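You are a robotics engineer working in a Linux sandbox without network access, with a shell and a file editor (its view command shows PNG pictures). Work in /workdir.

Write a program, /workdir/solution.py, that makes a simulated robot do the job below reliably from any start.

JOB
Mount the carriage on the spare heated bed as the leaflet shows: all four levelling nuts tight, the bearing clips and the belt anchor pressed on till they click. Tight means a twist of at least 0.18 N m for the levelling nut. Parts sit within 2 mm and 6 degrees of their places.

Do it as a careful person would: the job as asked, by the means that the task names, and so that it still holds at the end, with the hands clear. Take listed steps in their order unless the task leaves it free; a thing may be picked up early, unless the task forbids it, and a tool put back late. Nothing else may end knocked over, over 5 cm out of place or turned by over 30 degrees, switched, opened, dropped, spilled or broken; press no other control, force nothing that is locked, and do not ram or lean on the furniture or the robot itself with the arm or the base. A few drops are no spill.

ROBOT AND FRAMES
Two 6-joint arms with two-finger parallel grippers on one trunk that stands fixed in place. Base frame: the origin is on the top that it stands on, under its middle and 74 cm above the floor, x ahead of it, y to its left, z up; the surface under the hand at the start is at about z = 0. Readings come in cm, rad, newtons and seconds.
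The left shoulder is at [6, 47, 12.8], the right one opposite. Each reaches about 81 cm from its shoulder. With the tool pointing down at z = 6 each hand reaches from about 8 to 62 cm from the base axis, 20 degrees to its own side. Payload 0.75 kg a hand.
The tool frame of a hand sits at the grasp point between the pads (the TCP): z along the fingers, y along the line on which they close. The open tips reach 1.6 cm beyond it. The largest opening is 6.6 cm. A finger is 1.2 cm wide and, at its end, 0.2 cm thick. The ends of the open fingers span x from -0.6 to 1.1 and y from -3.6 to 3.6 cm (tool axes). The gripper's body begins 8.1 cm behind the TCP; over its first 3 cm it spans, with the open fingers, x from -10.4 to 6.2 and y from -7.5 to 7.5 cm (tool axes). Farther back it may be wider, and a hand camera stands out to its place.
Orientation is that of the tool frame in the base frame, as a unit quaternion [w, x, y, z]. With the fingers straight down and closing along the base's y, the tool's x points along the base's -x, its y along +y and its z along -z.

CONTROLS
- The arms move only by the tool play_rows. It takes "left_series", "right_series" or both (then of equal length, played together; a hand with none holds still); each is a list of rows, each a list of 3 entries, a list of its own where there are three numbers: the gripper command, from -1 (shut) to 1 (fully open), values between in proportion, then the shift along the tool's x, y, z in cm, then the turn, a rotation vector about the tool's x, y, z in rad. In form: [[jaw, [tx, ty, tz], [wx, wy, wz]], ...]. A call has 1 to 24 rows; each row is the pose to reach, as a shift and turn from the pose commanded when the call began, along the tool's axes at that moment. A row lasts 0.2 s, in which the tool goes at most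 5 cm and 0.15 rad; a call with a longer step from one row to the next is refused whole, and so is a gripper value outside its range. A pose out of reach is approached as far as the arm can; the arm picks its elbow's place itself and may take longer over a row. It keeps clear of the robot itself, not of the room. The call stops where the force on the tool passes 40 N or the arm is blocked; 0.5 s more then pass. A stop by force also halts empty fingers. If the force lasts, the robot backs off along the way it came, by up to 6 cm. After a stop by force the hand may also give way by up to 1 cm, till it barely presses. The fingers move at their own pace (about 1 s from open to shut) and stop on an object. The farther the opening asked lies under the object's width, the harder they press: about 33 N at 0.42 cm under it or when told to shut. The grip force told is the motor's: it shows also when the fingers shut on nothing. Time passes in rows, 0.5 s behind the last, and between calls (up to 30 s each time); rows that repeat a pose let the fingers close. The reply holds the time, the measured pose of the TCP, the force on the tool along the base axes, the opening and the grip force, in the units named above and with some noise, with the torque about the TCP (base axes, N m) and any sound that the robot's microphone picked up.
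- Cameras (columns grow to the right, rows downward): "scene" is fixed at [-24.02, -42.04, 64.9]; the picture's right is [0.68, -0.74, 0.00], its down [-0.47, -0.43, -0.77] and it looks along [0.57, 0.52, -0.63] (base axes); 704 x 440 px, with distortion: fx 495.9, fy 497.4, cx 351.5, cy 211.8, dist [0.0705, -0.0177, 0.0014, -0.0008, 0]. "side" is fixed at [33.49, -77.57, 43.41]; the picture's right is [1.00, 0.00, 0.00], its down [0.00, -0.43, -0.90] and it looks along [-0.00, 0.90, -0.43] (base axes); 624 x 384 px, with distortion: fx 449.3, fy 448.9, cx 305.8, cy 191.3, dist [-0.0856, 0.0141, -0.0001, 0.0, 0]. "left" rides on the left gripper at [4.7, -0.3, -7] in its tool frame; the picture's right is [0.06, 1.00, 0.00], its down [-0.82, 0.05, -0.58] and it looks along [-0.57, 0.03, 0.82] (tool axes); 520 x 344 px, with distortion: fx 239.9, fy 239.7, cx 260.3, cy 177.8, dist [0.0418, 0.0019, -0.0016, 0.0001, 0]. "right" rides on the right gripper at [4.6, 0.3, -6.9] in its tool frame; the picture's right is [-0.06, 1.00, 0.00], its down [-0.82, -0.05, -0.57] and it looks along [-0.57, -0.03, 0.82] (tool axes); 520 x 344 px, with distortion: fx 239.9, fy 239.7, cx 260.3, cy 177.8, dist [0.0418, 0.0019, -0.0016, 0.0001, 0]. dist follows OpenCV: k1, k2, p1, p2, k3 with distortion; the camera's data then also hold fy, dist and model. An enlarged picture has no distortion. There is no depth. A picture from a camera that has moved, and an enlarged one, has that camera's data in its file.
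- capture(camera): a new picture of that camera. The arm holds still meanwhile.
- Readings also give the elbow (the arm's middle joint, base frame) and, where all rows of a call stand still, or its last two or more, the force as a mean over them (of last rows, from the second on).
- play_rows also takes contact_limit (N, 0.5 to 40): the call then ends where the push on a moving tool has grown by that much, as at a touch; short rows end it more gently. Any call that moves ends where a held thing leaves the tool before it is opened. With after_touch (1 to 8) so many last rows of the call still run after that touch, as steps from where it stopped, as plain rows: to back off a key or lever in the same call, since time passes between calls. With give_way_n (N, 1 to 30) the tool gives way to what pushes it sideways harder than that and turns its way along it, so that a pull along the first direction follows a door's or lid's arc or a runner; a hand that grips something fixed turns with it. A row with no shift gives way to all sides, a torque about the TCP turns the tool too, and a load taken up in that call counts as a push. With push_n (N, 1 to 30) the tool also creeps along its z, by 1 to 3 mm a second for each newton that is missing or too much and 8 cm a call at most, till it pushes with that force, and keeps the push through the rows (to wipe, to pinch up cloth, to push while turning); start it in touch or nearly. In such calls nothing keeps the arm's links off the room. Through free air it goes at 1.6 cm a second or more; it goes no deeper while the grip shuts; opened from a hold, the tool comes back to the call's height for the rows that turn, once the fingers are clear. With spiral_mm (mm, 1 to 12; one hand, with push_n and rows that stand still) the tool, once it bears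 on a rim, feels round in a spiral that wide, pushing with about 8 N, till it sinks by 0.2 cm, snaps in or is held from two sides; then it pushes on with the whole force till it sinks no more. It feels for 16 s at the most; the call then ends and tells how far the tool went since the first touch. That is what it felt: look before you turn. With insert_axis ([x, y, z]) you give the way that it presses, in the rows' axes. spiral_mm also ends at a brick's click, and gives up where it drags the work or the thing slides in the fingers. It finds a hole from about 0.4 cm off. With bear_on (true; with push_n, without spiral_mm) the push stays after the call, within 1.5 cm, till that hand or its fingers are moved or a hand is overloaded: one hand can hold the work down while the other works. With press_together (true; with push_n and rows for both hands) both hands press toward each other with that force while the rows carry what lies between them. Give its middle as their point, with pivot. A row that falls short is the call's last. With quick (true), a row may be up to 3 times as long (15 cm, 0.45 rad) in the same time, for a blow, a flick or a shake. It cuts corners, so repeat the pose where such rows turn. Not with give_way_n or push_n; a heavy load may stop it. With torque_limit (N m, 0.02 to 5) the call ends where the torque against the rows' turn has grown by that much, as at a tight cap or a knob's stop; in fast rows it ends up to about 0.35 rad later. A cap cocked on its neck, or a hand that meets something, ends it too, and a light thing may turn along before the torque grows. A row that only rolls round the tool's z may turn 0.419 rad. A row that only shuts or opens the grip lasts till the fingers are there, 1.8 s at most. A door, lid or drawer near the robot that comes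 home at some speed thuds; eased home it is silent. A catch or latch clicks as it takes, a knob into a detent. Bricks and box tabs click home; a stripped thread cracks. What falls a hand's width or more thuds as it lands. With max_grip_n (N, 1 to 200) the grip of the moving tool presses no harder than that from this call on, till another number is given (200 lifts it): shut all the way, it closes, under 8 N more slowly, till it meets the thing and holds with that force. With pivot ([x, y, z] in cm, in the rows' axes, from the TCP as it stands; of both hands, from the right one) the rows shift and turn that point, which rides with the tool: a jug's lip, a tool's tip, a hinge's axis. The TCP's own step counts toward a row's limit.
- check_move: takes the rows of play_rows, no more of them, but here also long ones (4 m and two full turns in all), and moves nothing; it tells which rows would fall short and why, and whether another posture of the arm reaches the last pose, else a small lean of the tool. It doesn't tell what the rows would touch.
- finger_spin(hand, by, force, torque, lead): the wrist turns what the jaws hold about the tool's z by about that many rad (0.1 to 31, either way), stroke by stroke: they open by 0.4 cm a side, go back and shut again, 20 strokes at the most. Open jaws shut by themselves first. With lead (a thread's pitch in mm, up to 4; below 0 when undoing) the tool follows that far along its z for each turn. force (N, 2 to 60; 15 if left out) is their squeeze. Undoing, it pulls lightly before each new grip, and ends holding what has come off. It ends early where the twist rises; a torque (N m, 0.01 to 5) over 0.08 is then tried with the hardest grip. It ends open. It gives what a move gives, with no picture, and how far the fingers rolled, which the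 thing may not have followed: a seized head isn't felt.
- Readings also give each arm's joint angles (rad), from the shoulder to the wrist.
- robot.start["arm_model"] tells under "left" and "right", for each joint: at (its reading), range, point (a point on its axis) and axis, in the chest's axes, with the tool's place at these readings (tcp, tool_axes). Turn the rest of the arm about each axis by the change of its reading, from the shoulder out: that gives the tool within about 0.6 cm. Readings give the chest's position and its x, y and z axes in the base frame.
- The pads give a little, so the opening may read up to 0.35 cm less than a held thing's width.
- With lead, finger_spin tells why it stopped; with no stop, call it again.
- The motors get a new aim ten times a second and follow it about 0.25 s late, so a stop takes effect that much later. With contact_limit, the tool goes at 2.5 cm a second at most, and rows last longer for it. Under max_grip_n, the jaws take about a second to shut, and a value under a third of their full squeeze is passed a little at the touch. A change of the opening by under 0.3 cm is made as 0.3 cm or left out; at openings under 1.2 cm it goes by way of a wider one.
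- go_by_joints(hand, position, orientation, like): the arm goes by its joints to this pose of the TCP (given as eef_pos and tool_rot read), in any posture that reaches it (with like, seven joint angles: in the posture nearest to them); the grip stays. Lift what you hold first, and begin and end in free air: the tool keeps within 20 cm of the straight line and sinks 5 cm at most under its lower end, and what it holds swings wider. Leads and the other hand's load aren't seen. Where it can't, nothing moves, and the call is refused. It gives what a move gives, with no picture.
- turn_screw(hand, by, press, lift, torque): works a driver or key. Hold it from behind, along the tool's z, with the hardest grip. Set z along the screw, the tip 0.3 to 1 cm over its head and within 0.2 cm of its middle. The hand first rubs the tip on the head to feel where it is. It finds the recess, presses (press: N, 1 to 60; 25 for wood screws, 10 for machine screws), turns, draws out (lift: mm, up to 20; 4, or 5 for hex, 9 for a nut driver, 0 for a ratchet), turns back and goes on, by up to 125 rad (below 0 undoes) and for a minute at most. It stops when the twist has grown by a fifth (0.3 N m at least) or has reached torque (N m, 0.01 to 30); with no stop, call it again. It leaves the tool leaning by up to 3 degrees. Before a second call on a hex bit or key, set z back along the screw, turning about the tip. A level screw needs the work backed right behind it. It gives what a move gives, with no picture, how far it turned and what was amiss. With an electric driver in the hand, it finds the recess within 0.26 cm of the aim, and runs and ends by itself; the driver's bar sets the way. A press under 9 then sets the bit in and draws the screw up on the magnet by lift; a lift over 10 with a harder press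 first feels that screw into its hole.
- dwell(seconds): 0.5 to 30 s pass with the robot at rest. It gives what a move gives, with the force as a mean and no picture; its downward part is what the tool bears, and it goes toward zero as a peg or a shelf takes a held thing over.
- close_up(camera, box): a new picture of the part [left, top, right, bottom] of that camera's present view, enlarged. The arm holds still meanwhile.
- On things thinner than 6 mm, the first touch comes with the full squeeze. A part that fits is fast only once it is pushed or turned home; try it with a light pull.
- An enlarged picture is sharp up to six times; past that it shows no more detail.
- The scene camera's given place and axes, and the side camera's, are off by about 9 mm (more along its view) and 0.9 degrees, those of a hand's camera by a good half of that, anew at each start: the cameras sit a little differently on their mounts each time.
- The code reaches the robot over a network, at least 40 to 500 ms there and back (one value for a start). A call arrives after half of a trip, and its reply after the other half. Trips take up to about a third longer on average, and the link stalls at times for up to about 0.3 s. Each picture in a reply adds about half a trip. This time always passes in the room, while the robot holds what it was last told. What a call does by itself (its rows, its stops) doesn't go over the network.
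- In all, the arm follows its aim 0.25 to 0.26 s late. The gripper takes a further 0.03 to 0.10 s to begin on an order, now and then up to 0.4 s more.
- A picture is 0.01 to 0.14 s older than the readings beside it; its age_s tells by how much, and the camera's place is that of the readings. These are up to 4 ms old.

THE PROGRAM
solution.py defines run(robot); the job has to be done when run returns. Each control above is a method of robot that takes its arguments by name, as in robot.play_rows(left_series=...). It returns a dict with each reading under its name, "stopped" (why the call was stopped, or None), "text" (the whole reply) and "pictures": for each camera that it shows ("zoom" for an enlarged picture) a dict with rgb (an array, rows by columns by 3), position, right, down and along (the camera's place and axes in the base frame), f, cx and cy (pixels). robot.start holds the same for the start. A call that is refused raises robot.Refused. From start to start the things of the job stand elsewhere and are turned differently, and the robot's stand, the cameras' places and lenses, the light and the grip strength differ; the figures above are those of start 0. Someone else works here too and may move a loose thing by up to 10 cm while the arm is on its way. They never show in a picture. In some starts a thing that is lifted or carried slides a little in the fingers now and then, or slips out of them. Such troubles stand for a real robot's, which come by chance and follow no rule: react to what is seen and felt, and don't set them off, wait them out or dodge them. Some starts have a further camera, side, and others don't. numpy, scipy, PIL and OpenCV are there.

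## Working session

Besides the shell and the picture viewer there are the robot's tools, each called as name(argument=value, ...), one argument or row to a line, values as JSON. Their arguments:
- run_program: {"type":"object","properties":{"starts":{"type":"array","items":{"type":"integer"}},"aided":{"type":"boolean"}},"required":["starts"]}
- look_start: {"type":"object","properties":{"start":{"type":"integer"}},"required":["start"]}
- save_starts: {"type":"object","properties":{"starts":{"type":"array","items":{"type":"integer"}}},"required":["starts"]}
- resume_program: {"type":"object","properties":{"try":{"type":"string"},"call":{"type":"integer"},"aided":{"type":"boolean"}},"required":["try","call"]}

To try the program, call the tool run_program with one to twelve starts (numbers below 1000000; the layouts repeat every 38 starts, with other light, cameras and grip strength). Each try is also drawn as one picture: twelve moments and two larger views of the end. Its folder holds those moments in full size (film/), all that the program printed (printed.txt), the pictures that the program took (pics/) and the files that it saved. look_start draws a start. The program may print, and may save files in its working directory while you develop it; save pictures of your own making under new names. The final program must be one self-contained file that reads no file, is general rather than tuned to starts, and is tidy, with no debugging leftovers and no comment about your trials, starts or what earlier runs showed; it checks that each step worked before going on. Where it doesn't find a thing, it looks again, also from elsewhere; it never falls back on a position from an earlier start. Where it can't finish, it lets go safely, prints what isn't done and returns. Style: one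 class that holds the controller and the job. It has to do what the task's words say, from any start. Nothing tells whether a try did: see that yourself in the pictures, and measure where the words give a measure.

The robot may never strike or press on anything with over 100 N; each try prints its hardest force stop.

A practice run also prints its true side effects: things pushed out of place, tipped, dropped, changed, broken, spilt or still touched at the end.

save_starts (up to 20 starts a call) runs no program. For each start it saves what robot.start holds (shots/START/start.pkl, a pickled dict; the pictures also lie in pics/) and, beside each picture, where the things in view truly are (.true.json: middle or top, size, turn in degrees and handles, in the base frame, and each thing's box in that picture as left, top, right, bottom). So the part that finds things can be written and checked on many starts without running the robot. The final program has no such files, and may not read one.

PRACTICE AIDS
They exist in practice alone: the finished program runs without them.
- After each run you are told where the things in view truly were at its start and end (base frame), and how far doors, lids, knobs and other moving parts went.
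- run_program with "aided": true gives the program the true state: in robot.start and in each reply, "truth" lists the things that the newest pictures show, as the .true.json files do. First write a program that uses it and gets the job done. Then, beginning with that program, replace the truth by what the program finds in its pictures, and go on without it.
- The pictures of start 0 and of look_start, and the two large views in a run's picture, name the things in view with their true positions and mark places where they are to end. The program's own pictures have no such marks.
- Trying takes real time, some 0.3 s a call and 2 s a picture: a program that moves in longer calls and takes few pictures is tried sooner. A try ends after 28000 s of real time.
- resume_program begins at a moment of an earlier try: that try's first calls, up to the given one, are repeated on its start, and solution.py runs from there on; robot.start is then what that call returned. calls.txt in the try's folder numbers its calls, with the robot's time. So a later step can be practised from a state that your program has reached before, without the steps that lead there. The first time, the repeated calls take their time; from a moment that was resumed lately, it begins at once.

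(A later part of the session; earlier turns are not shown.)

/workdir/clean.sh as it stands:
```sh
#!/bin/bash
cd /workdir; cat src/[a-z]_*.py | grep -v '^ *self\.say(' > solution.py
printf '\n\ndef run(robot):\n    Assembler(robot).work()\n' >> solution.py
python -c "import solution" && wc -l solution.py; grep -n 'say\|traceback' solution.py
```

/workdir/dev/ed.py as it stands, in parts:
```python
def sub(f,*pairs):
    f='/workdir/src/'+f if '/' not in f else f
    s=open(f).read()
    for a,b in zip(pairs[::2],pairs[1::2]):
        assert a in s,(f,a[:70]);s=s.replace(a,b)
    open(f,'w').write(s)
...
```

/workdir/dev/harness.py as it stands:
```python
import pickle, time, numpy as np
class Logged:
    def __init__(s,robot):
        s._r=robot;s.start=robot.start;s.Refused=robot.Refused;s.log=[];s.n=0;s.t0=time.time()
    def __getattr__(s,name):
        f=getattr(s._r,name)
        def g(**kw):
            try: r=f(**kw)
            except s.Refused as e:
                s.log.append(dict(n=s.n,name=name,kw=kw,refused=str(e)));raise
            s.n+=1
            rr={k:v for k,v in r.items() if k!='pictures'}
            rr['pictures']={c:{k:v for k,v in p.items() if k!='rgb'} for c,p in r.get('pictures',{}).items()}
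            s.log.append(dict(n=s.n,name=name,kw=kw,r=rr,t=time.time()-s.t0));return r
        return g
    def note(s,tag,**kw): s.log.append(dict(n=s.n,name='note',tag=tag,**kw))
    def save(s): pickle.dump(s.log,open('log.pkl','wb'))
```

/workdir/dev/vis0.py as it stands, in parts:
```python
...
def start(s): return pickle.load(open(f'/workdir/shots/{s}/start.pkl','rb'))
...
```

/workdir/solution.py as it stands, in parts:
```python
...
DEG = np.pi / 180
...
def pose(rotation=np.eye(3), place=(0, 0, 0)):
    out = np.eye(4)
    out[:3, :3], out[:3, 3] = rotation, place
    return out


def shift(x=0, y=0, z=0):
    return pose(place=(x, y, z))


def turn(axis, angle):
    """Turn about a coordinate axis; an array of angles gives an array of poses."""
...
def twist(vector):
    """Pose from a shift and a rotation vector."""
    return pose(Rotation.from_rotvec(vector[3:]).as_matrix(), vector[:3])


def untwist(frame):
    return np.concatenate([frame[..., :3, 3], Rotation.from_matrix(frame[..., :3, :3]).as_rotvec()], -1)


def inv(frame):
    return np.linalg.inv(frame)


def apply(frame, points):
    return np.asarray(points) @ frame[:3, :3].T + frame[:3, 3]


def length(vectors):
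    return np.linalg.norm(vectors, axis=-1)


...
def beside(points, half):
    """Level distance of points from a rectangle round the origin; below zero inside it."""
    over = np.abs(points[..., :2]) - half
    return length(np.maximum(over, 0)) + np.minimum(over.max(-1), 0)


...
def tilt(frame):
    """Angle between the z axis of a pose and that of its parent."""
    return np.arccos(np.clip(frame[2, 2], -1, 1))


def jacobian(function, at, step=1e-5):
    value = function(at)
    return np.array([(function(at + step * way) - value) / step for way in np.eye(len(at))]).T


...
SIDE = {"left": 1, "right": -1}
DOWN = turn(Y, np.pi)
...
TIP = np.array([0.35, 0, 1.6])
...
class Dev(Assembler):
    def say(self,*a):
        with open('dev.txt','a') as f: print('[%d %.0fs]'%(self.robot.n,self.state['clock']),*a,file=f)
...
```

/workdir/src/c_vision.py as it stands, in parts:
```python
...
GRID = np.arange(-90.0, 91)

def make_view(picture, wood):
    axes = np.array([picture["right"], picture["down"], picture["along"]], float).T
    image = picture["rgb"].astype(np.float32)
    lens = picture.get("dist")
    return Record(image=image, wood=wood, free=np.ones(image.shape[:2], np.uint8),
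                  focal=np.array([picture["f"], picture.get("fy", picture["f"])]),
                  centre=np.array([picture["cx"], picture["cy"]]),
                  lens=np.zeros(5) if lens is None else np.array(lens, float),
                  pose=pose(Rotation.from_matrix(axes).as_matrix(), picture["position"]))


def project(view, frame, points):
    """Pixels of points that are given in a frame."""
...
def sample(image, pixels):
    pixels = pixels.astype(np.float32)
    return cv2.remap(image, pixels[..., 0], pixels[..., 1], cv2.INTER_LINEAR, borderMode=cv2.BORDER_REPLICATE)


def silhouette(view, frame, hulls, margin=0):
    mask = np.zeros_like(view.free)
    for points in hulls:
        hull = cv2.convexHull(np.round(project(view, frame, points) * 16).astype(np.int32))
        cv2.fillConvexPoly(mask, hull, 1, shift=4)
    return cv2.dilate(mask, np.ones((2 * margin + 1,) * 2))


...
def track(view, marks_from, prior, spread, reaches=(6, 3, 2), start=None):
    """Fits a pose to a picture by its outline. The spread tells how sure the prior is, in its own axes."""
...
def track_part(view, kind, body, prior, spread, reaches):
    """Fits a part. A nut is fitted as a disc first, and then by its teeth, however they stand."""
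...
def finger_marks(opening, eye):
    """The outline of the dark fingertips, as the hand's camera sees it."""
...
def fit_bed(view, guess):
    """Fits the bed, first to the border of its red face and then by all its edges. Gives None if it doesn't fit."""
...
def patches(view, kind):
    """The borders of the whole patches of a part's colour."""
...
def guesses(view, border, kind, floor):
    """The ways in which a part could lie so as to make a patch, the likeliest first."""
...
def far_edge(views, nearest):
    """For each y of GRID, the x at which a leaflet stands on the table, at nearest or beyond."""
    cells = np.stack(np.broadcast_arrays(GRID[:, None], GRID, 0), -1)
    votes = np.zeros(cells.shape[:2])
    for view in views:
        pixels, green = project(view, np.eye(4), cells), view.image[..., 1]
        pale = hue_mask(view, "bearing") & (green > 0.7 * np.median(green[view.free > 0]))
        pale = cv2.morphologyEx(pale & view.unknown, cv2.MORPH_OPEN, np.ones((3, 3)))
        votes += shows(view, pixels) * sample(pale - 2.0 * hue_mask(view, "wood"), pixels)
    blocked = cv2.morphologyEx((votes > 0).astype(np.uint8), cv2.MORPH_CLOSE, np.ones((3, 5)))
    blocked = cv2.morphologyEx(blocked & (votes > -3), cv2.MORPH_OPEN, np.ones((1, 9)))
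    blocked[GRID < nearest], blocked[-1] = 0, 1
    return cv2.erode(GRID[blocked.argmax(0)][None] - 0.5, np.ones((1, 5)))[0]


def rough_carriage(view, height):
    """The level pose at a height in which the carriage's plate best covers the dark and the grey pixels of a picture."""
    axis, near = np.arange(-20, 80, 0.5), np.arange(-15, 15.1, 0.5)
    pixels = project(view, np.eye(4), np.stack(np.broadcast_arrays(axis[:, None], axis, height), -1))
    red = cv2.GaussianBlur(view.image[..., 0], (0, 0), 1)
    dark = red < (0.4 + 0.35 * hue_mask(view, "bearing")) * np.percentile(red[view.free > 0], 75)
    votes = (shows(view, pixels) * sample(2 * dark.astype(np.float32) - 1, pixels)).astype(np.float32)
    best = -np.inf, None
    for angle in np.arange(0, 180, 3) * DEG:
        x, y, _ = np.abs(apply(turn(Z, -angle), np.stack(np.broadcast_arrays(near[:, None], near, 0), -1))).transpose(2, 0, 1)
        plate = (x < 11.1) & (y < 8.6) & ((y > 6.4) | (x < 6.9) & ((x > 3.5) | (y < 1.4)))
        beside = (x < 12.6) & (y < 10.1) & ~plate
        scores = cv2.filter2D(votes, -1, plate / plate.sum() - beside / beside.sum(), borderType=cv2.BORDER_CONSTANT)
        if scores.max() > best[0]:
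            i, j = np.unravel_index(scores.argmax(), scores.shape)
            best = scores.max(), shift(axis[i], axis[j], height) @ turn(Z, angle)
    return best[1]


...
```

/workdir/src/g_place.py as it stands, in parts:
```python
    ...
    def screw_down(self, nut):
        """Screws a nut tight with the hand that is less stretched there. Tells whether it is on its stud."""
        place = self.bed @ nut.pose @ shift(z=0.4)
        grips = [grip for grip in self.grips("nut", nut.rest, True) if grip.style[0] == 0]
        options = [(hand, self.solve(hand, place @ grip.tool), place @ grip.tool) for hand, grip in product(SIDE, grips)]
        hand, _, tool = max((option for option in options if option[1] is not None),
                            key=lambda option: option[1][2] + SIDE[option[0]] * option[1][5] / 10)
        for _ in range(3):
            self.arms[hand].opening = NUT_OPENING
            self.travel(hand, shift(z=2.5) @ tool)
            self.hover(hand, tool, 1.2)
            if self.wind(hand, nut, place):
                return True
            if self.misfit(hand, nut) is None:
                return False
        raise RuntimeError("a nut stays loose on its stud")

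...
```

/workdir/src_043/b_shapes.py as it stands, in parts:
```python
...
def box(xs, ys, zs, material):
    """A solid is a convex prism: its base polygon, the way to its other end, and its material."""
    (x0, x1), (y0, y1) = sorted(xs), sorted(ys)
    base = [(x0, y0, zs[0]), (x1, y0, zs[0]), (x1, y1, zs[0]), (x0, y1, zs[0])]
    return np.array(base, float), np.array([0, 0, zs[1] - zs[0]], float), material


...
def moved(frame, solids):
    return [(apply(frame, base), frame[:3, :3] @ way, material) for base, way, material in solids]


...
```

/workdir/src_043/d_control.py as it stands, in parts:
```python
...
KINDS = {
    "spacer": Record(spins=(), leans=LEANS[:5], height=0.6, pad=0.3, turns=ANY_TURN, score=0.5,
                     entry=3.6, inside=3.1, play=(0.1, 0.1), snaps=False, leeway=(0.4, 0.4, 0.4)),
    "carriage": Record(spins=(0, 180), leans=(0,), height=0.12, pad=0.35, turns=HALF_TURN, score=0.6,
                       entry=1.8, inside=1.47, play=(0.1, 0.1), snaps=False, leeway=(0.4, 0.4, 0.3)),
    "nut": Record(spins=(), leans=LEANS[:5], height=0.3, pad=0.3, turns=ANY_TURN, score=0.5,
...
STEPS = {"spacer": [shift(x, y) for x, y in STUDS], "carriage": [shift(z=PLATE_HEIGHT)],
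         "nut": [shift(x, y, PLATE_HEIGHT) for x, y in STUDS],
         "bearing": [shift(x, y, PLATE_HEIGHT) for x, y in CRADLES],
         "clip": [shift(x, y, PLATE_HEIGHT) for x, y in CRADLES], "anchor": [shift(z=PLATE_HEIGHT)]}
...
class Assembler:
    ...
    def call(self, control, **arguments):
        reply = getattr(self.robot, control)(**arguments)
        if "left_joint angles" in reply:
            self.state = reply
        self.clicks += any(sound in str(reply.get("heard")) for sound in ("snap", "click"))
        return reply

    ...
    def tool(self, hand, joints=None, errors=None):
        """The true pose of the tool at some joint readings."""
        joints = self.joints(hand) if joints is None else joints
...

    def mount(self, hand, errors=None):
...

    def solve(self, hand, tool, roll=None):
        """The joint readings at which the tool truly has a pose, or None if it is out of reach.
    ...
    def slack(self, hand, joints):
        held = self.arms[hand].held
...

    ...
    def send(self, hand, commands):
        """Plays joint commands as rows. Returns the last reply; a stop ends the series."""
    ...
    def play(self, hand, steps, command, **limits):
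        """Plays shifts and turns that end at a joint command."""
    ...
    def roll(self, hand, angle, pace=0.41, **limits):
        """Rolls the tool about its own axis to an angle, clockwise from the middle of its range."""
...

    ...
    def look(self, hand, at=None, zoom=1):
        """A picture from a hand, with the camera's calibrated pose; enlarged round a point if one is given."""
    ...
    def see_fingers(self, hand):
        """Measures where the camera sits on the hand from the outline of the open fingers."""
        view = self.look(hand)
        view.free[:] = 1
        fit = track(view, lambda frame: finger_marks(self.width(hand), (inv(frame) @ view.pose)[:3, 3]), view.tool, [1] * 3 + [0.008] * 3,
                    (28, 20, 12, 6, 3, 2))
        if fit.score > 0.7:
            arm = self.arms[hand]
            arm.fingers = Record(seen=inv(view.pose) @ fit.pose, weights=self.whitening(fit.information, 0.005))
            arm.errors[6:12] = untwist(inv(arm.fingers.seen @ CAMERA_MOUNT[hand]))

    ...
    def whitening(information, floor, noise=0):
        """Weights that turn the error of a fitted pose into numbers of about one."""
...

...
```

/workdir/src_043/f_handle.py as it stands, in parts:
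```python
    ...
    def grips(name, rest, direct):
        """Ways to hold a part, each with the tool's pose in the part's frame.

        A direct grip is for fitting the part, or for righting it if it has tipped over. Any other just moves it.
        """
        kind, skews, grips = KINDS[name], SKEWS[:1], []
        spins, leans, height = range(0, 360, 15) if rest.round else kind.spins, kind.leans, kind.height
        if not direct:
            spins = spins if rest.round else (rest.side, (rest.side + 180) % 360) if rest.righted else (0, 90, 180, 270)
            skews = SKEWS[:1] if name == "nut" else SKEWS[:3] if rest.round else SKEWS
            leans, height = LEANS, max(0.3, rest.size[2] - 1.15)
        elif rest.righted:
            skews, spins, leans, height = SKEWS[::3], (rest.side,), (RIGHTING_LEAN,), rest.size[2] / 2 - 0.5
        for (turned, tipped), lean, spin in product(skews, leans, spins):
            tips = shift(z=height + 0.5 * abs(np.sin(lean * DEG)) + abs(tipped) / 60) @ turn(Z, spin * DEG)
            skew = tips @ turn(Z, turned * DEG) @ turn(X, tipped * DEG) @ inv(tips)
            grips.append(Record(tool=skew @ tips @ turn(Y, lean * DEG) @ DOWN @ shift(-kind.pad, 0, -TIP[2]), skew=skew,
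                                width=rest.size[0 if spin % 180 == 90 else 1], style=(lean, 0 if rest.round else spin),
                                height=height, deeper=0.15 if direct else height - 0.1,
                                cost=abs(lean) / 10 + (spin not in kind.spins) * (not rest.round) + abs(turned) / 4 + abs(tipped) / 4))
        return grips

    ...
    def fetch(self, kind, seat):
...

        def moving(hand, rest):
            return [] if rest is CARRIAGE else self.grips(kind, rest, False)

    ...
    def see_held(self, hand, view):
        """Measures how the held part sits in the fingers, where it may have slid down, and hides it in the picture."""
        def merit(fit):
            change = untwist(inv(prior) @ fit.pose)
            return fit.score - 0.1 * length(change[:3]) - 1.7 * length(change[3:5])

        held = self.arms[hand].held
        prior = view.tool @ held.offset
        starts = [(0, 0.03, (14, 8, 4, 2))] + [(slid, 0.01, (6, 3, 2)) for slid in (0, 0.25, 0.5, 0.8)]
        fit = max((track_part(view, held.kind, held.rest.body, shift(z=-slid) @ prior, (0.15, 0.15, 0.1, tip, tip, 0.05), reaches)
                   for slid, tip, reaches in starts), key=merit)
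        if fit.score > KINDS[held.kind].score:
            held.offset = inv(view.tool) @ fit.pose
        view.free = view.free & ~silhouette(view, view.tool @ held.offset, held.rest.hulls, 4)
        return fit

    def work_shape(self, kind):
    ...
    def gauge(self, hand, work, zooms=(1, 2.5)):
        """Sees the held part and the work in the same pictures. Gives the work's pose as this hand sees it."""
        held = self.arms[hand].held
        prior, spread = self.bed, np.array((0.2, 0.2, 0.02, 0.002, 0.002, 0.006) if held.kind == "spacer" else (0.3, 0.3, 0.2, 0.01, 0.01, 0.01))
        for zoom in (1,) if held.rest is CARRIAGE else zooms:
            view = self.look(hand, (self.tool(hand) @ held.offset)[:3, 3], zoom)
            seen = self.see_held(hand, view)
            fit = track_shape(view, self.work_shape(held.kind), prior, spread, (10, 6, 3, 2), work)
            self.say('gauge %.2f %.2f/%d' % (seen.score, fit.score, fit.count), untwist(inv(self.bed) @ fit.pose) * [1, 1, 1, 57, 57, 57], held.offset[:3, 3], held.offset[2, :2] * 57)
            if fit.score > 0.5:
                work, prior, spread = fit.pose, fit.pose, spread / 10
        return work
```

```bash
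cd /workdir; awk -F'[][ ]' '$2>=900 && $2<=945' runs/043_start32/dev.txt | grep -v 'trim' | cut -c1-140; echo; awk -F'[][ ]' '$2>=205 && $2<=240' runs/043_start34/dev.txt | cut -c1-140
```

```text
[903 1451s]   feel 0.62 0.11 [38.4   3.13] [-2.2, -5.1, 0.3]
[904 1452s]   feel 0.60 0.34 [38.41  3.17] [0.7, 0.9, 2.8]
[905 1453s]   feel 0.20 0.19 [38.35  3.06] [-7.1, -10.2, 0.8]
[906 1454s]   feel 0.20 0.44 [38.35  3.07] [-0.2, -2.1, 7.7]
[907 1455s]   feel 0.19 0.68 [38.38  3.08] [0.6, -0.9, 10.7]
[907 1455s] stop 0.25 [0.   0.02] [ 0.09  0.17 -0.24]
[910 1458s] gauge 0.95 0.91/182 [ 0.06  0.13 -0.03  0.03 -0.36 -0.21] [ 0.09 -0.01  2.32] [-9.03 -0.09]
[911 1458s] gauge 0.88 0.66/115 [ 0.04  0.09 -0.04  0.05 -0.37 -0.22] [ 0.07 -0.    2.31] [-9.02 -0.24]
[918 1468s]   feel 0.54 0.13 [38.25  2.96] [-2.9, -3.8, 0.3]
[919 1468s]   feel 0.38 0.22 [38.24  2.96] [-1.7, -3.1, 0.8]
[920 1470s]   feel 0.32 0.41 [38.28  2.98] [1.0, -0.1, 1.6]
[921 1470s]   feel 0.03 0.36 [38.18  2.97] [-6.5, -9.7, 0.7]
[921 1470s] stop 0.09 [0.   0.02] [ 0.   -0.04 -0.09]
[925 1475s] sight bearing 0.91/70 [ 0.09  0.07 -0.11 -3.97 -0.38  0.06]
[925 1475s] misfit bearing 0.76/226 [ 0.09 -0.05 -0.01 -4.01  0.    0.22]
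[925 1475s] AMISS bearing
[932 1485s]   feel 0.38 0.16 [38.24  3.05] [-2.5, -5.0, -0.4]
[933 1486s]   feel 0.39 0.31 [38.33  3.19] [1.7, 3.2, 3.0]
[934 1487s]   feel 0.34 0.41 [38.34  3.22] [1.9, 3.5, 2.2]
[935 1488s]   feel 0.07 0.29 [38.3   3.18] [2.3, 3.4, 2.2]
[936 1489s]   feel -0.04 0.30 [38.31  3.18] [3.3, 3.8, 2.5]
[941 1495s] picked bearing [38.22  2.98  3.22] [0.12 0.15 2.45] 2.29 right (10, 0) [0. 0. 0.] [-0.17 -0.08  0.13]
[942 1497s] SET ASIDE bearing

[213 416s]   trim [ 0.36 -0.19  0.52]
[214 418s]   trim [0.1  0.04 0.05]
[222 432s] ASTRAY [-0.39  0.51  0.04] 0.28671900866842465
[234 457s]   trim [0.19 0.16 0.05]
[235 459s]   trim [-0.01 -0.05  0.05]
[236 461s] picked spacer [42.21 -7.17  0.02] [ 0.34 -0.03  2.18] 1.24 right (0, 0) [0. 0. 0.] [ 0.    0.05 -0.04]
```

```bash
cd /workdir; ./clean.sh; awk 'length>125{print FILENAME":"FNR": "length}' solution.py | wc -l; awk 'length>130{print FNR": "$0}' solution.py; python - <<'E'
import ast,re,collections
src=open('/workdir/solution.py').read();t=ast.parse(src)
names=collections.Counter(re.findall(r'[A-Za-z_]\w*',src))
for n in ast.walk(t):
    if isinstance(n,ast.FunctionDef) and names[n.name]<2: print('unused def',n.name)
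    if isinstance(n,ast.FunctionDef):
        loads={x.id for x in ast.walk(n) if isinstance(x,ast.Name) and isinstance(x.ctx,ast.Load)}
        for a in n.args.args:
            if a.arg not in loads and a.arg!='self': print('unused arg',n.name,a.arg)
        for x in ast.walk(n):
            if isinstance(x,ast.Name) and isinstance(x.ctx,ast.Store) and x.id not in loads and x.id!='_': print('unused var',n.name,x.id)
for n in t.body:
    if isinstance(n,ast.Assign):
        for x in ast.walk(n.targets[0]):
            if isinstance(x,ast.Name) and names[x.id]<2: print('unused const',x.id)
for k in set(re.findall(r'(\w+)=',src)):
    if names[k]<2: print('kw once',k,end='; ')
E
```

```text
1819 solution.py
16
330: TOOTH = np.array([(1.49, -0.22, 0.01), (1.7, -0.085, 0.01), (1.7, 0.085, 0.01), (1.49, 0.22, 0.01)]), np.array([0, 0, 0.98]), "nut"
1083:         fit = track(view, lambda frame: finger_marks(self.width(hand), (inv(frame) @ view.pose)[:3, 3]), view.tool, [1] * 3 + [0.008] * 3,
1102:             wobble = 7e-4 * jacobian(lambda joints: untwist(inv(self.tool(hand, joints) @ self.mount(hand) @ seen) @ fit.pose), view.joints)
1284:                                 cost=abs(lean) / 10 + (spin not in kind.spins) * (not rest.round) + abs(turned) / 4 + abs(tipped) / 4))
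1358:         fits = [(track_part(view, part.kind, start.rest.body, start.pose, (0.5, 0.5, 0.07, 0.004, 0.004, 0.3), (10, 6, 3, 2)), start.rest)
1496:             return min((option for option in options if option[0]), key=lambda option: option[0].cost + (option[1] == "left"), default=None)
1553:         prior, spread = self.bed, np.array((0.2, 0.2, 0.02, 0.002, 0.002, 0.006) if held.kind == "spacer" else (0.3, 0.3, 0.2, 0.01, 0.01, 0.01))
1707:         others = [solid for other in self.mounted if other is not part for solid in moved(inv(part.pose) @ other.pose, other.rest.solids)]
unused def run
unused def __init__
unused var gauge seen
unused arg moving hand
kw once borderType; kw once orientation; kw once torque_limit; kw once borderMode; kw once like; 
```

```bash
cd /workdir; for f in src/*.py; do awk -v f=$(basename $f) 'length>120 && $0 !~ /^ *self\.say\(/ {print f":"FNR": "$0}' $f; done
```

```text
b_shapes.py:55:         solids += [box((x + 1.15 * a, x + 1.47 * a), (y + 0.88 * b, y + 1.2 * b), (0.48, 0.52), "steel") for b in (-1, 1)]
b_shapes.py:80:     "anchor": [box((-1.24, 1.24), (-0.94, 0.94), (0.005, 1.48), "anchor"), box((-0.9, 0.9), (-0.61, 0.61), (0, 0.5), "hole")]
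b_shapes.py:158: TOOTH = np.array([(1.49, -0.22, 0.01), (1.7, -0.085, 0.01), (1.7, 0.085, 0.01), (1.49, 0.22, 0.01)]), np.array([0, 0, 0.98]), "nut"
c_vision.py:195:         fits = [track_shape(view, TOOTHED_NUT, prior @ spin, (*spread[:5], 0.2), (5, 3, 2), fit.pose @ spin) for spin in spins]
c_vision.py:220:         dark, left, right = (sample(grey, middles[:, None] + line) for line in project(view, frame @ turn(Z, angle), lines))
c_vision.py:327:     area = (cv2.contourArea(border) + len(border) / 2) * depth ** 3 / view.focal[0] ** 2 / length(middle - view.pose[:3, 3])
c_vision.py:364:     """The level pose at a height in which the carriage's plate best covers the dark and the grey pixels of a picture."""
c_vision.py:372:         x, y, _ = np.abs(apply(turn(Z, -angle), np.stack(np.broadcast_arrays(near[:, None], near, 0), -1))).transpose(2, 0, 1)
d_control.py:125:             self.call("go_by_joints", hand=hand, position=target[:3, 3].tolist(), like=self.state[hand + "_joint angles"],
d_control.py:151:         reply = self.call("play_rows", **{hand + "_series": [[jaw, step[:3], step[3:]] for step in steps.tolist()]}, **limits)
d_control.py:164:         return self.play(hand, np.outer(shares, (0, 0, 0, 0, 0, way)), np.r_[command[:5], -SIDE[hand] * angle], **limits)
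d_control.py:209:         self.send(hand, list(np.linspace(self.arms[hand].command, joints - np.mean(self.slack(hand, joints), 0), 4)[1:]))
d_control.py:241:             if length(error[:2]) < tolerance * (1 + attempt / 10) and abs(error[2]) < twist_tolerance * (1 + attempt / 10):
d_control.py:279:         trunk = np.hypot(x + 0.35 * np.maximum(z - 11, 0), y) - np.interp(z, (4, 7, 11, 13, 40), (5.1, 4.3, 3.5, 2.3, 7))
d_control.py:359:         fit = track(view, lambda frame: finger_marks(self.width(hand), (inv(frame) @ view.pose)[:3, 3]), view.tool, [1] * 3 + [0.008] * 3,
d_control.py:378:             wobble = 7e-4 * jacobian(lambda joints: untwist(inv(self.tool(hand, joints) @ self.mount(hand) @ seen) @ fit.pose), view.joints)
d_control.py:379:             self.arms[hand].sightings.append((view.joints, seen, self.whitening(fit.information, 0.01, wobble @ wobble.T)))
f_handle.py:31:                                 cost=abs(lean) / 10 + (spin not in kind.spins) * (not rest.round) + abs(turned) / 4 + abs(tipped) / 4))
f_handle.py:103:             starts = [guess for border in patches(view, part.kind) for guess in guesses(view, border, part.kind, part.pose[2, 3])
f_handle.py:105:         fits = [(track_part(view, part.kind, start.rest.body, start.pose, (0.5, 0.5, 0.07, 0.004, 0.004, 0.3), (10, 6, 3, 2)), start.rest)
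f_handle.py:117:         """Takes a loose part with one of some grips, looking at it twice on the way. Tells whether the hand holds it."""
f_handle.py:201:         """Takes the carriage between its stand and the bed, turning it only over the bed, where its corners have room."""
f_handle.py:248:             return min((option for option in options if option[0]), key=lambda option: option[0].cost + (option[1] == "left"), default=None)
f_handle.py:285:         fit = max((track_part(view, held.kind, held.rest.body, shift(z=-slid) @ prior, (0.15, 0.15, 0.1, tip, tip, 0.05), reaches)
f_handle.py:306:         prior, spread = self.bed, np.array((0.2, 0.2, 0.02, 0.002, 0.002, 0.006) if held.kind == "spacer" else (0.3, 0.3, 0.2, 0.01, 0.01, 0.01))
g_place.py:3:         """Brings the held part into its seat, pressing it on if it snaps. Gives the seat's pose, or None if it won't go in."""
g_place.py:102:         options = [(hand, self.solve(hand, place @ grip.tool), place @ grip.tool) for hand, grip in product(SIDE, grips)]
g_place.py:153:         others = [solid for other in self.mounted if other is not part for solid in moved(inv(part.pose) @ other.pose, other.rest.solids)]
g_place.py:160:         return fit.pose if fit.score > 0.7 * KINDS[part.kind].score and length(fit.pose[:3, 3] - place[:3, 3]) < 0.7 else None
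g_place.py:163:         """The shift and turn of a part from its seat, from a picture that shows it and the work; None if it isn't there."""
g_place.py:168:             work = track_shape(around, self.work_shape(part.kind), self.bed, (0.3, 0.3, 0.15, 0.01, 0.01, 0.01), (10, 6, 3, 2))
g_place.py:185:         return error is not None and (np.abs(error[:3]) < KINDS[part.kind].leeway).all() and tilt(twist(error)) < 3.3 * DEG
g_place.py:267:             missing = {kind: len(seats) - sum(part.kind == kind for part in self.mounted) for kind, seats in STEPS.items()}
g_place.py:268:             print(f"Not done: {trouble}. Still to be mounted:", {kind: count for kind, count in missing.items() if count})
```

```bash
cd /workdir/dev; cp -r ../src ../src_045; python - <<'E'
from ed import *
sub('b_shapes.py',
'''        solids += [box((x + 1.15 * a, x + 1.47 * a), (y + 0.88 * b, y + 1.2 * b), (0.48, 0.52), "steel") for b in (-1, 1)]
''','''        solids += [box((x + 1.15 * a, x + 1.47 * a), (y + 0.88 * b, y + 1.2 * b), (0.48, 0.52), "steel")
                   for b in (-1, 1)]
''',
'''(0.005, 1.48), "anchor"), box((-0.9''','''(0.005, 1.48), "anchor"),
               box((-0.9''',
'''TOOTH = np.array([(1.49, -0.22, 0.01), (1.7, -0.085, 0.01), (1.7, 0.085, 0.01), (1.49, 0.22, 0.01)]), np.array([0, 0, 0.98]), "nut"
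''','''TOOTH = (np.array([(1.49, -0.22, 0.01), (1.7, -0.085, 0.01), (1.7, 0.085, 0.01), (1.49, 0.22, 0.01)]),
         np.array([0, 0, 0.98]), "nut")
''')
sub('c_vision.py',
'''(5, 3, 2), fit.pose @ spin) for spin in spins]''','''(5, 3, 2), fit.pose @ spin)
                for spin in spins]''',
'''        dark, left, right = (sample(grey, middles[:, None] + line) for line in project(view, frame @ turn(Z, angle), lines))
''','''        lines = project(view, frame @ turn(Z, angle), lines)
        dark, left, right = (sample(grey, middles[:, None] + line) for line in lines)
''',
'''    area = (cv2.contourArea(border) + len(border) / 2) * depth ** 3 / view.focal[0] ** 2 / length(middle - view.pose[:3, 3])
''','''    pixel_area = depth ** 3 / view.focal[0] ** 2 / length(middle - view.pose[:3, 3])
    area = (cv2.contourArea(border) + len(border) / 2) * pixel_area
''',
'''best covers the dark and the grey pixels of a picture''','''best covers the dark and grey pixels of a picture''',
'''    axis, near = np.arange(-20, 80, 0.5), np.arange(-15, 15.1, 0.5)
    pixels = project(view, np.eye(4), np.stack(np.broadcast_arrays(axis[:, None], axis, height), -1))
''','''    axis, near = np.arange(-20, 80, 0.5), level_grid(np.arange(-15, 15.1, 0.5))
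    pixels = project(view, shift(z=height), level_grid(axis))
''',
'''        x, y, _ = np.abs(apply(turn(Z, -angle), np.stack(np.broadcast_arrays(near[:, None], near, 0), -1))).transpose(2, 0, 1)
''','''        x, y, _ = np.abs(apply(turn(Z, -angle), near)).transpose(2, 0, 1)
''',
'''        beside = (x < 12.6) & (y < 10.1) & ~plate
        scores = cv2.filter2D(votes, -1, plate / plate.sum() - beside / beside.sum(), borderType=cv2.BORDER_CONSTANT)
''','''        around = (x < 12.6) & (y < 10.1) & ~plate
        scores = cv2.filter2D(votes, -1, plate / plate.sum() - around / around.sum(), borderType=cv2.BORDER_CONSTANT)
''',
'''    cells = np.stack(np.broadcast_arrays(GRID[:, None], GRID, 0), -1)
''','''    cells = level_grid(GRID)
''',
'''def make_view(picture, wood):
''','''def level_grid(axis):
    """Points on the table whose x and y both run through some values."""
    return np.stack(np.broadcast_arrays(axis[:, None], axis, 0), -1)


def make_view(picture, wood):
''')
sub('d_control.py',
'''            self.call("go_by_joints", hand=hand, position=target[:3, 3].tolist(), like=self.state[hand + "_joint angles"],
                      orientation=np.roll(Rotation.from_matrix(target[:3, :3]).as_quat(), 1).tolist())
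''','''            self.call("go_by_joints", hand=hand, position=target[:3, 3].tolist(),
                      orientation=np.roll(Rotation.from_matrix(target[:3, :3]).as_quat(), 1).tolist(),
                      like=self.state[hand + "_joint angles"])
''',
'''        reply = self.call("play_rows", **{hand + "_series": [[jaw, step[:3], step[3:]] for step in steps.tolist()]}, **limits)
''','''        rows = [[jaw, step[:3], step[3:]] for step in steps.tolist()]
        reply = self.call("play_rows", **{hand + "_series": rows}, **limits)
''',
'''        return self.play(hand, np.outer(shares, (0, 0, 0, 0, 0, way)), np.r_[command[:5], -SIDE[hand] * angle], **limits)
''','''        steps = np.outer(shares, (0, 0, 0, 0, 0, way))
        return self.play(hand, steps, np.r_[command[:5], -SIDE[hand] * angle], **limits)
''',
'''        self.send(hand, list(np.linspace(self.arms[hand].command, joints - np.mean(self.slack(hand, joints), 0), 4)[1:]))
''','''        goal = joints - np.mean(self.slack(hand, joints), 0)
        self.send(hand, list(np.linspace(self.arms[hand].command, goal, 4)[1:]))
''',
'''            if length(error[:2]) < tolerance * (1 + attempt / 10) and abs(error[2]) < twist_tolerance * (1 + attempt / 10):
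''','''            if max(length(error[:2]) / tolerance, abs(error[2]) / twist_tolerance) < 1 + attempt / 10:
''',
'''        trunk = np.hypot(x + 0.35 * np.maximum(z - 11, 0), y) - np.interp(z, (4, 7, 11, 13, 40), (5.1, 4.3, 3.5, 2.3, 7))
''','''        trunk_radius = np.interp(z, (4, 7, 11, 13, 40), (5.1, 4.3, 3.5, 2.3, 7))
        trunk = np.hypot(x + 0.35 * np.maximum(z - 11, 0), y) - trunk_radius
''',
'''        fit = track(view, lambda frame: finger_marks(self.width(hand), (inv(frame) @ view.pose)[:3, 3]), view.tool, [1] * 3 + [0.008] * 3,
                    (28, 20, 12, 6, 3, 2))
''','''        fit = track(view, lambda frame: finger_marks(self.width(hand), (inv(frame) @ view.pose)[:3, 3]),
                    view.tool, [1] * 3 + [0.008] * 3, (28, 20, 12, 6, 3, 2))
''',
'''        view = self.look(hand)
        fit = fit_bed(view, self.bed)
''','''        def apart(joints):
            return untwist(inv(self.tool(hand, joints) @ self.mount(hand) @ seen) @ fit.pose)

        view = self.look(hand)
        fit = fit_bed(view, self.bed)
''',
'''            wobble = 7e-4 * jacobian(lambda joints: untwist(inv(self.tool(hand, joints) @ self.mount(hand) @ seen) @ fit.pose), view.joints)
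            self.arms[hand].sightings.append((view.joints, seen, self.whitening(fit.information, 0.01, wobble @ wobble.T)))
''','''            wobble = 7e-4 * jacobian(apart, view.joints)
            weights = self.whitening(fit.information, 0.01, wobble @ wobble.T)
            self.arms[hand].sightings.append((view.joints, seen, weights))
''')
sub('f_handle.py',
'''            grips.append(Record(tool=skew @ tips @ turn(Y, lean * DEG) @ DOWN @ shift(-kind.pad, 0, -TIP[2]), skew=skew,
                                width=rest.size[0 if spin % 180 == 90 else 1], style=(lean, 0 if rest.round else spin),
                                height=height, deeper=0.15 if direct else height - 0.1,
                                cost=abs(lean) / 10 + (spin not in kind.spins) * (not rest.round) + abs(turned) / 4 + abs(tipped) / 4))
''','''            cost = abs(lean) / 10 + (spin not in kind.spins) * (not rest.round) + abs(turned) / 4 + abs(tipped) / 4
            grips.append(Record(tool=skew @ tips @ turn(Y, lean * DEG) @ DOWN @ shift(-kind.pad, 0, -TIP[2]), skew=skew,
                                width=rest.size[0 if spin % 180 == 90 else 1], style=(lean, 0 if rest.round else spin),
                                height=height, deeper=0.15 if direct else height - 0.1, cost=cost))
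''',
'''            starts = [guess for border in patches(view, part.kind) for guess in guesses(view, border, part.kind, part.pose[2, 3])
''','''            starts = [guess for border in patches(view, part.kind)
                      for guess in guesses(view, border, part.kind, part.pose[2, 3])
''',
'''        fits = [(track_part(view, part.kind, start.rest.body, start.pose, (0.5, 0.5, 0.07, 0.004, 0.004, 0.3), (10, 6, 3, 2)), start.rest)
''','''        spread = (0.5, 0.5, 0.07, 0.004, 0.004, 0.3)
        fits = [(track_part(view, part.kind, start.rest.body, start.pose, spread, (10, 6, 3, 2)), start.rest)
''',
'''looking at it twice on the way. Tells whether the hand holds it."""''','''looking at it twice on the way. Tells whether it is held."""''',
'''        """Takes the carriage between its stand and the bed, turning it only over the bed, where its corners have room."""''',
'''        """Takes the carriage to or from the bed, turning it only over the bed, where its corners have room."""''',
'''            return min((option for option in options if option[0]), key=lambda option: option[0].cost + (option[1] == "left"), default=None)
''','''            return min((option for option in options if option[0]),
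                       key=lambda option: option[0].cost + (option[1] == "left"), default=None)
''',
'''        def moving(hand, rest):
''','''        def moving(_, rest):
''',
'''        fit = max((track_part(view, held.kind, held.rest.body, shift(z=-slid) @ prior, (0.15, 0.15, 0.1, tip, tip, 0.05), reaches)
                   for slid, tip, reaches in starts), key=merit)
''','''        fit = max((track_part(view, held.kind, held.rest.body, shift(z=-slid) @ prior,
                              (0.15, 0.15, 0.1, tip, tip, 0.05), reaches) for slid, tip, reaches in starts), key=merit)
''',
'''        view.free = view.free & ~silhouette(view, view.tool @ held.offset, held.rest.hulls, 4)
        return fit
''','''        self.say('held %.2f' % fit.score)
        view.free = view.free & ~silhouette(view, view.tool @ held.offset, held.rest.hulls, 4)
''',
'''        prior, spread = self.bed, np.array((0.2, 0.2, 0.02, 0.002, 0.002, 0.006) if held.kind == "spacer" else (0.3, 0.3, 0.2, 0.01, 0.01, 0.01))
''','''        prior, spread = self.bed, np.array((0.3, 0.3, 0.2, 0.01, 0.01, 0.01))
        if held.kind == "spacer":
            spread = np.array((0.2, 0.2, 0.02, 0.002, 0.002, 0.006))
''',
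'''            seen = self.see_held(hand, view)
''','''            self.see_held(hand, view)
''',
"""'gauge %.2f %.2f/%d' % (seen.score, fit.score""","""'gauge %.2f/%d' % (fit.score""")
sub('g_place.py',
'''        """Brings the held part into its seat, pressing it on if it snaps. Gives the seat's pose, or None if it won't go in."""''',
'''        """Brings the held part into its seat, and presses it on if it snaps. Gives the seat's pose, or None."""''',
'''        grips = [grip for grip in self.grips("nut", nut.rest, True) if grip.style[0] == 0]
        options = [(hand, self.solve(hand, place @ grip.tool), place @ grip.tool) for hand, grip in product(SIDE, grips)]
''','''        tools = [place @ grip.tool for grip in self.grips("nut", nut.rest, True) if grip.style[0] == 0]
        options = [(hand, self.solve(hand, tool), tool) for hand, tool in product(SIDE, tools)]
''',
'''        others = [solid for other in self.mounted if other is not part for solid in moved(inv(part.pose) @ other.pose, other.rest.solids)]
''','''        others = [solid for other in self.mounted for solid in moved(inv(part.pose) @ other.pose, other.rest.solids)]
''',
'''        return fit.pose if fit.score > 0.7 * KINDS[part.kind].score and length(fit.pose[:3, 3] - place[:3, 3]) < 0.7 else None
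''','''        found = fit.score > 0.7 * KINDS[part.kind].score and length(fit.pose[:3, 3] - place[:3, 3]) < 0.7
        return fit.pose if found else None
''',
'''        """The shift and turn of a part from its seat, from a picture that shows it and the work; None if it isn't there."""''',
'''        """The shift and turn of a part from its seat, seen against the work round it; None if it isn't there."""''',
'''self.bed, (0.3, 0.3, 0.15, 0.01, 0.01, 0.01), (10, 6, 3, 2))
            place''','''self.bed, (0.3, 0.3, 0.15, 0.01, 0.01, 0.01),
                               (10, 6, 3, 2))
            place''',
'''        return error is not None and (np.abs(error[:3]) < KINDS[part.kind].leeway).all() and tilt(twist(error)) < 3.3 * DEG
''','''        return (error is not None and (np.abs(error[:3]) < KINDS[part.kind].leeway).all()
                and tilt(twist(error)) < 3.3 * DEG)
''',
'''            missing = {kind: len(seats) - sum(part.kind == kind for part in self.mounted) for kind, seats in STEPS.items()}
            print(f"Not done: {trouble}. Still to be mounted:", {kind: count for kind, count in missing.items() if count})
''','''            missing = [kind for kind, seats in STEPS.items() for _ in seats][len(self.mounted):]
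            print(f"Not done: {trouble}. Still to be mounted: {', '.join(missing)}.")
''')
E
cd ..; ./clean.sh; awk 'length>120{print FNR": "$0}' solution.py; cat dev/sum.sh; ./mk.sh full
```

```text
1846 solution.py
#!/bin/bash
for d in /workdir/runs/$(printf %03d $1)_start*; do
 echo "## ${d##*/} fitted $(grep -c '== fitted' $d/dev.txt) snaps $(grep -c "heard.: .snap" $d/dev.txt) $(grep -v '^press' $d/printed.txt | head -3)"
 grep 'missed\|ASTRAY\|AMISS\|SET ASIDE\|SLIP\|SEARCH\|NO ROOM\|NOTE\|found \|Error' $d/dev.txt | grep -v "heard.: .snap'}" | cut -c1-${2:-150}
done
1866 dev/job.py
```

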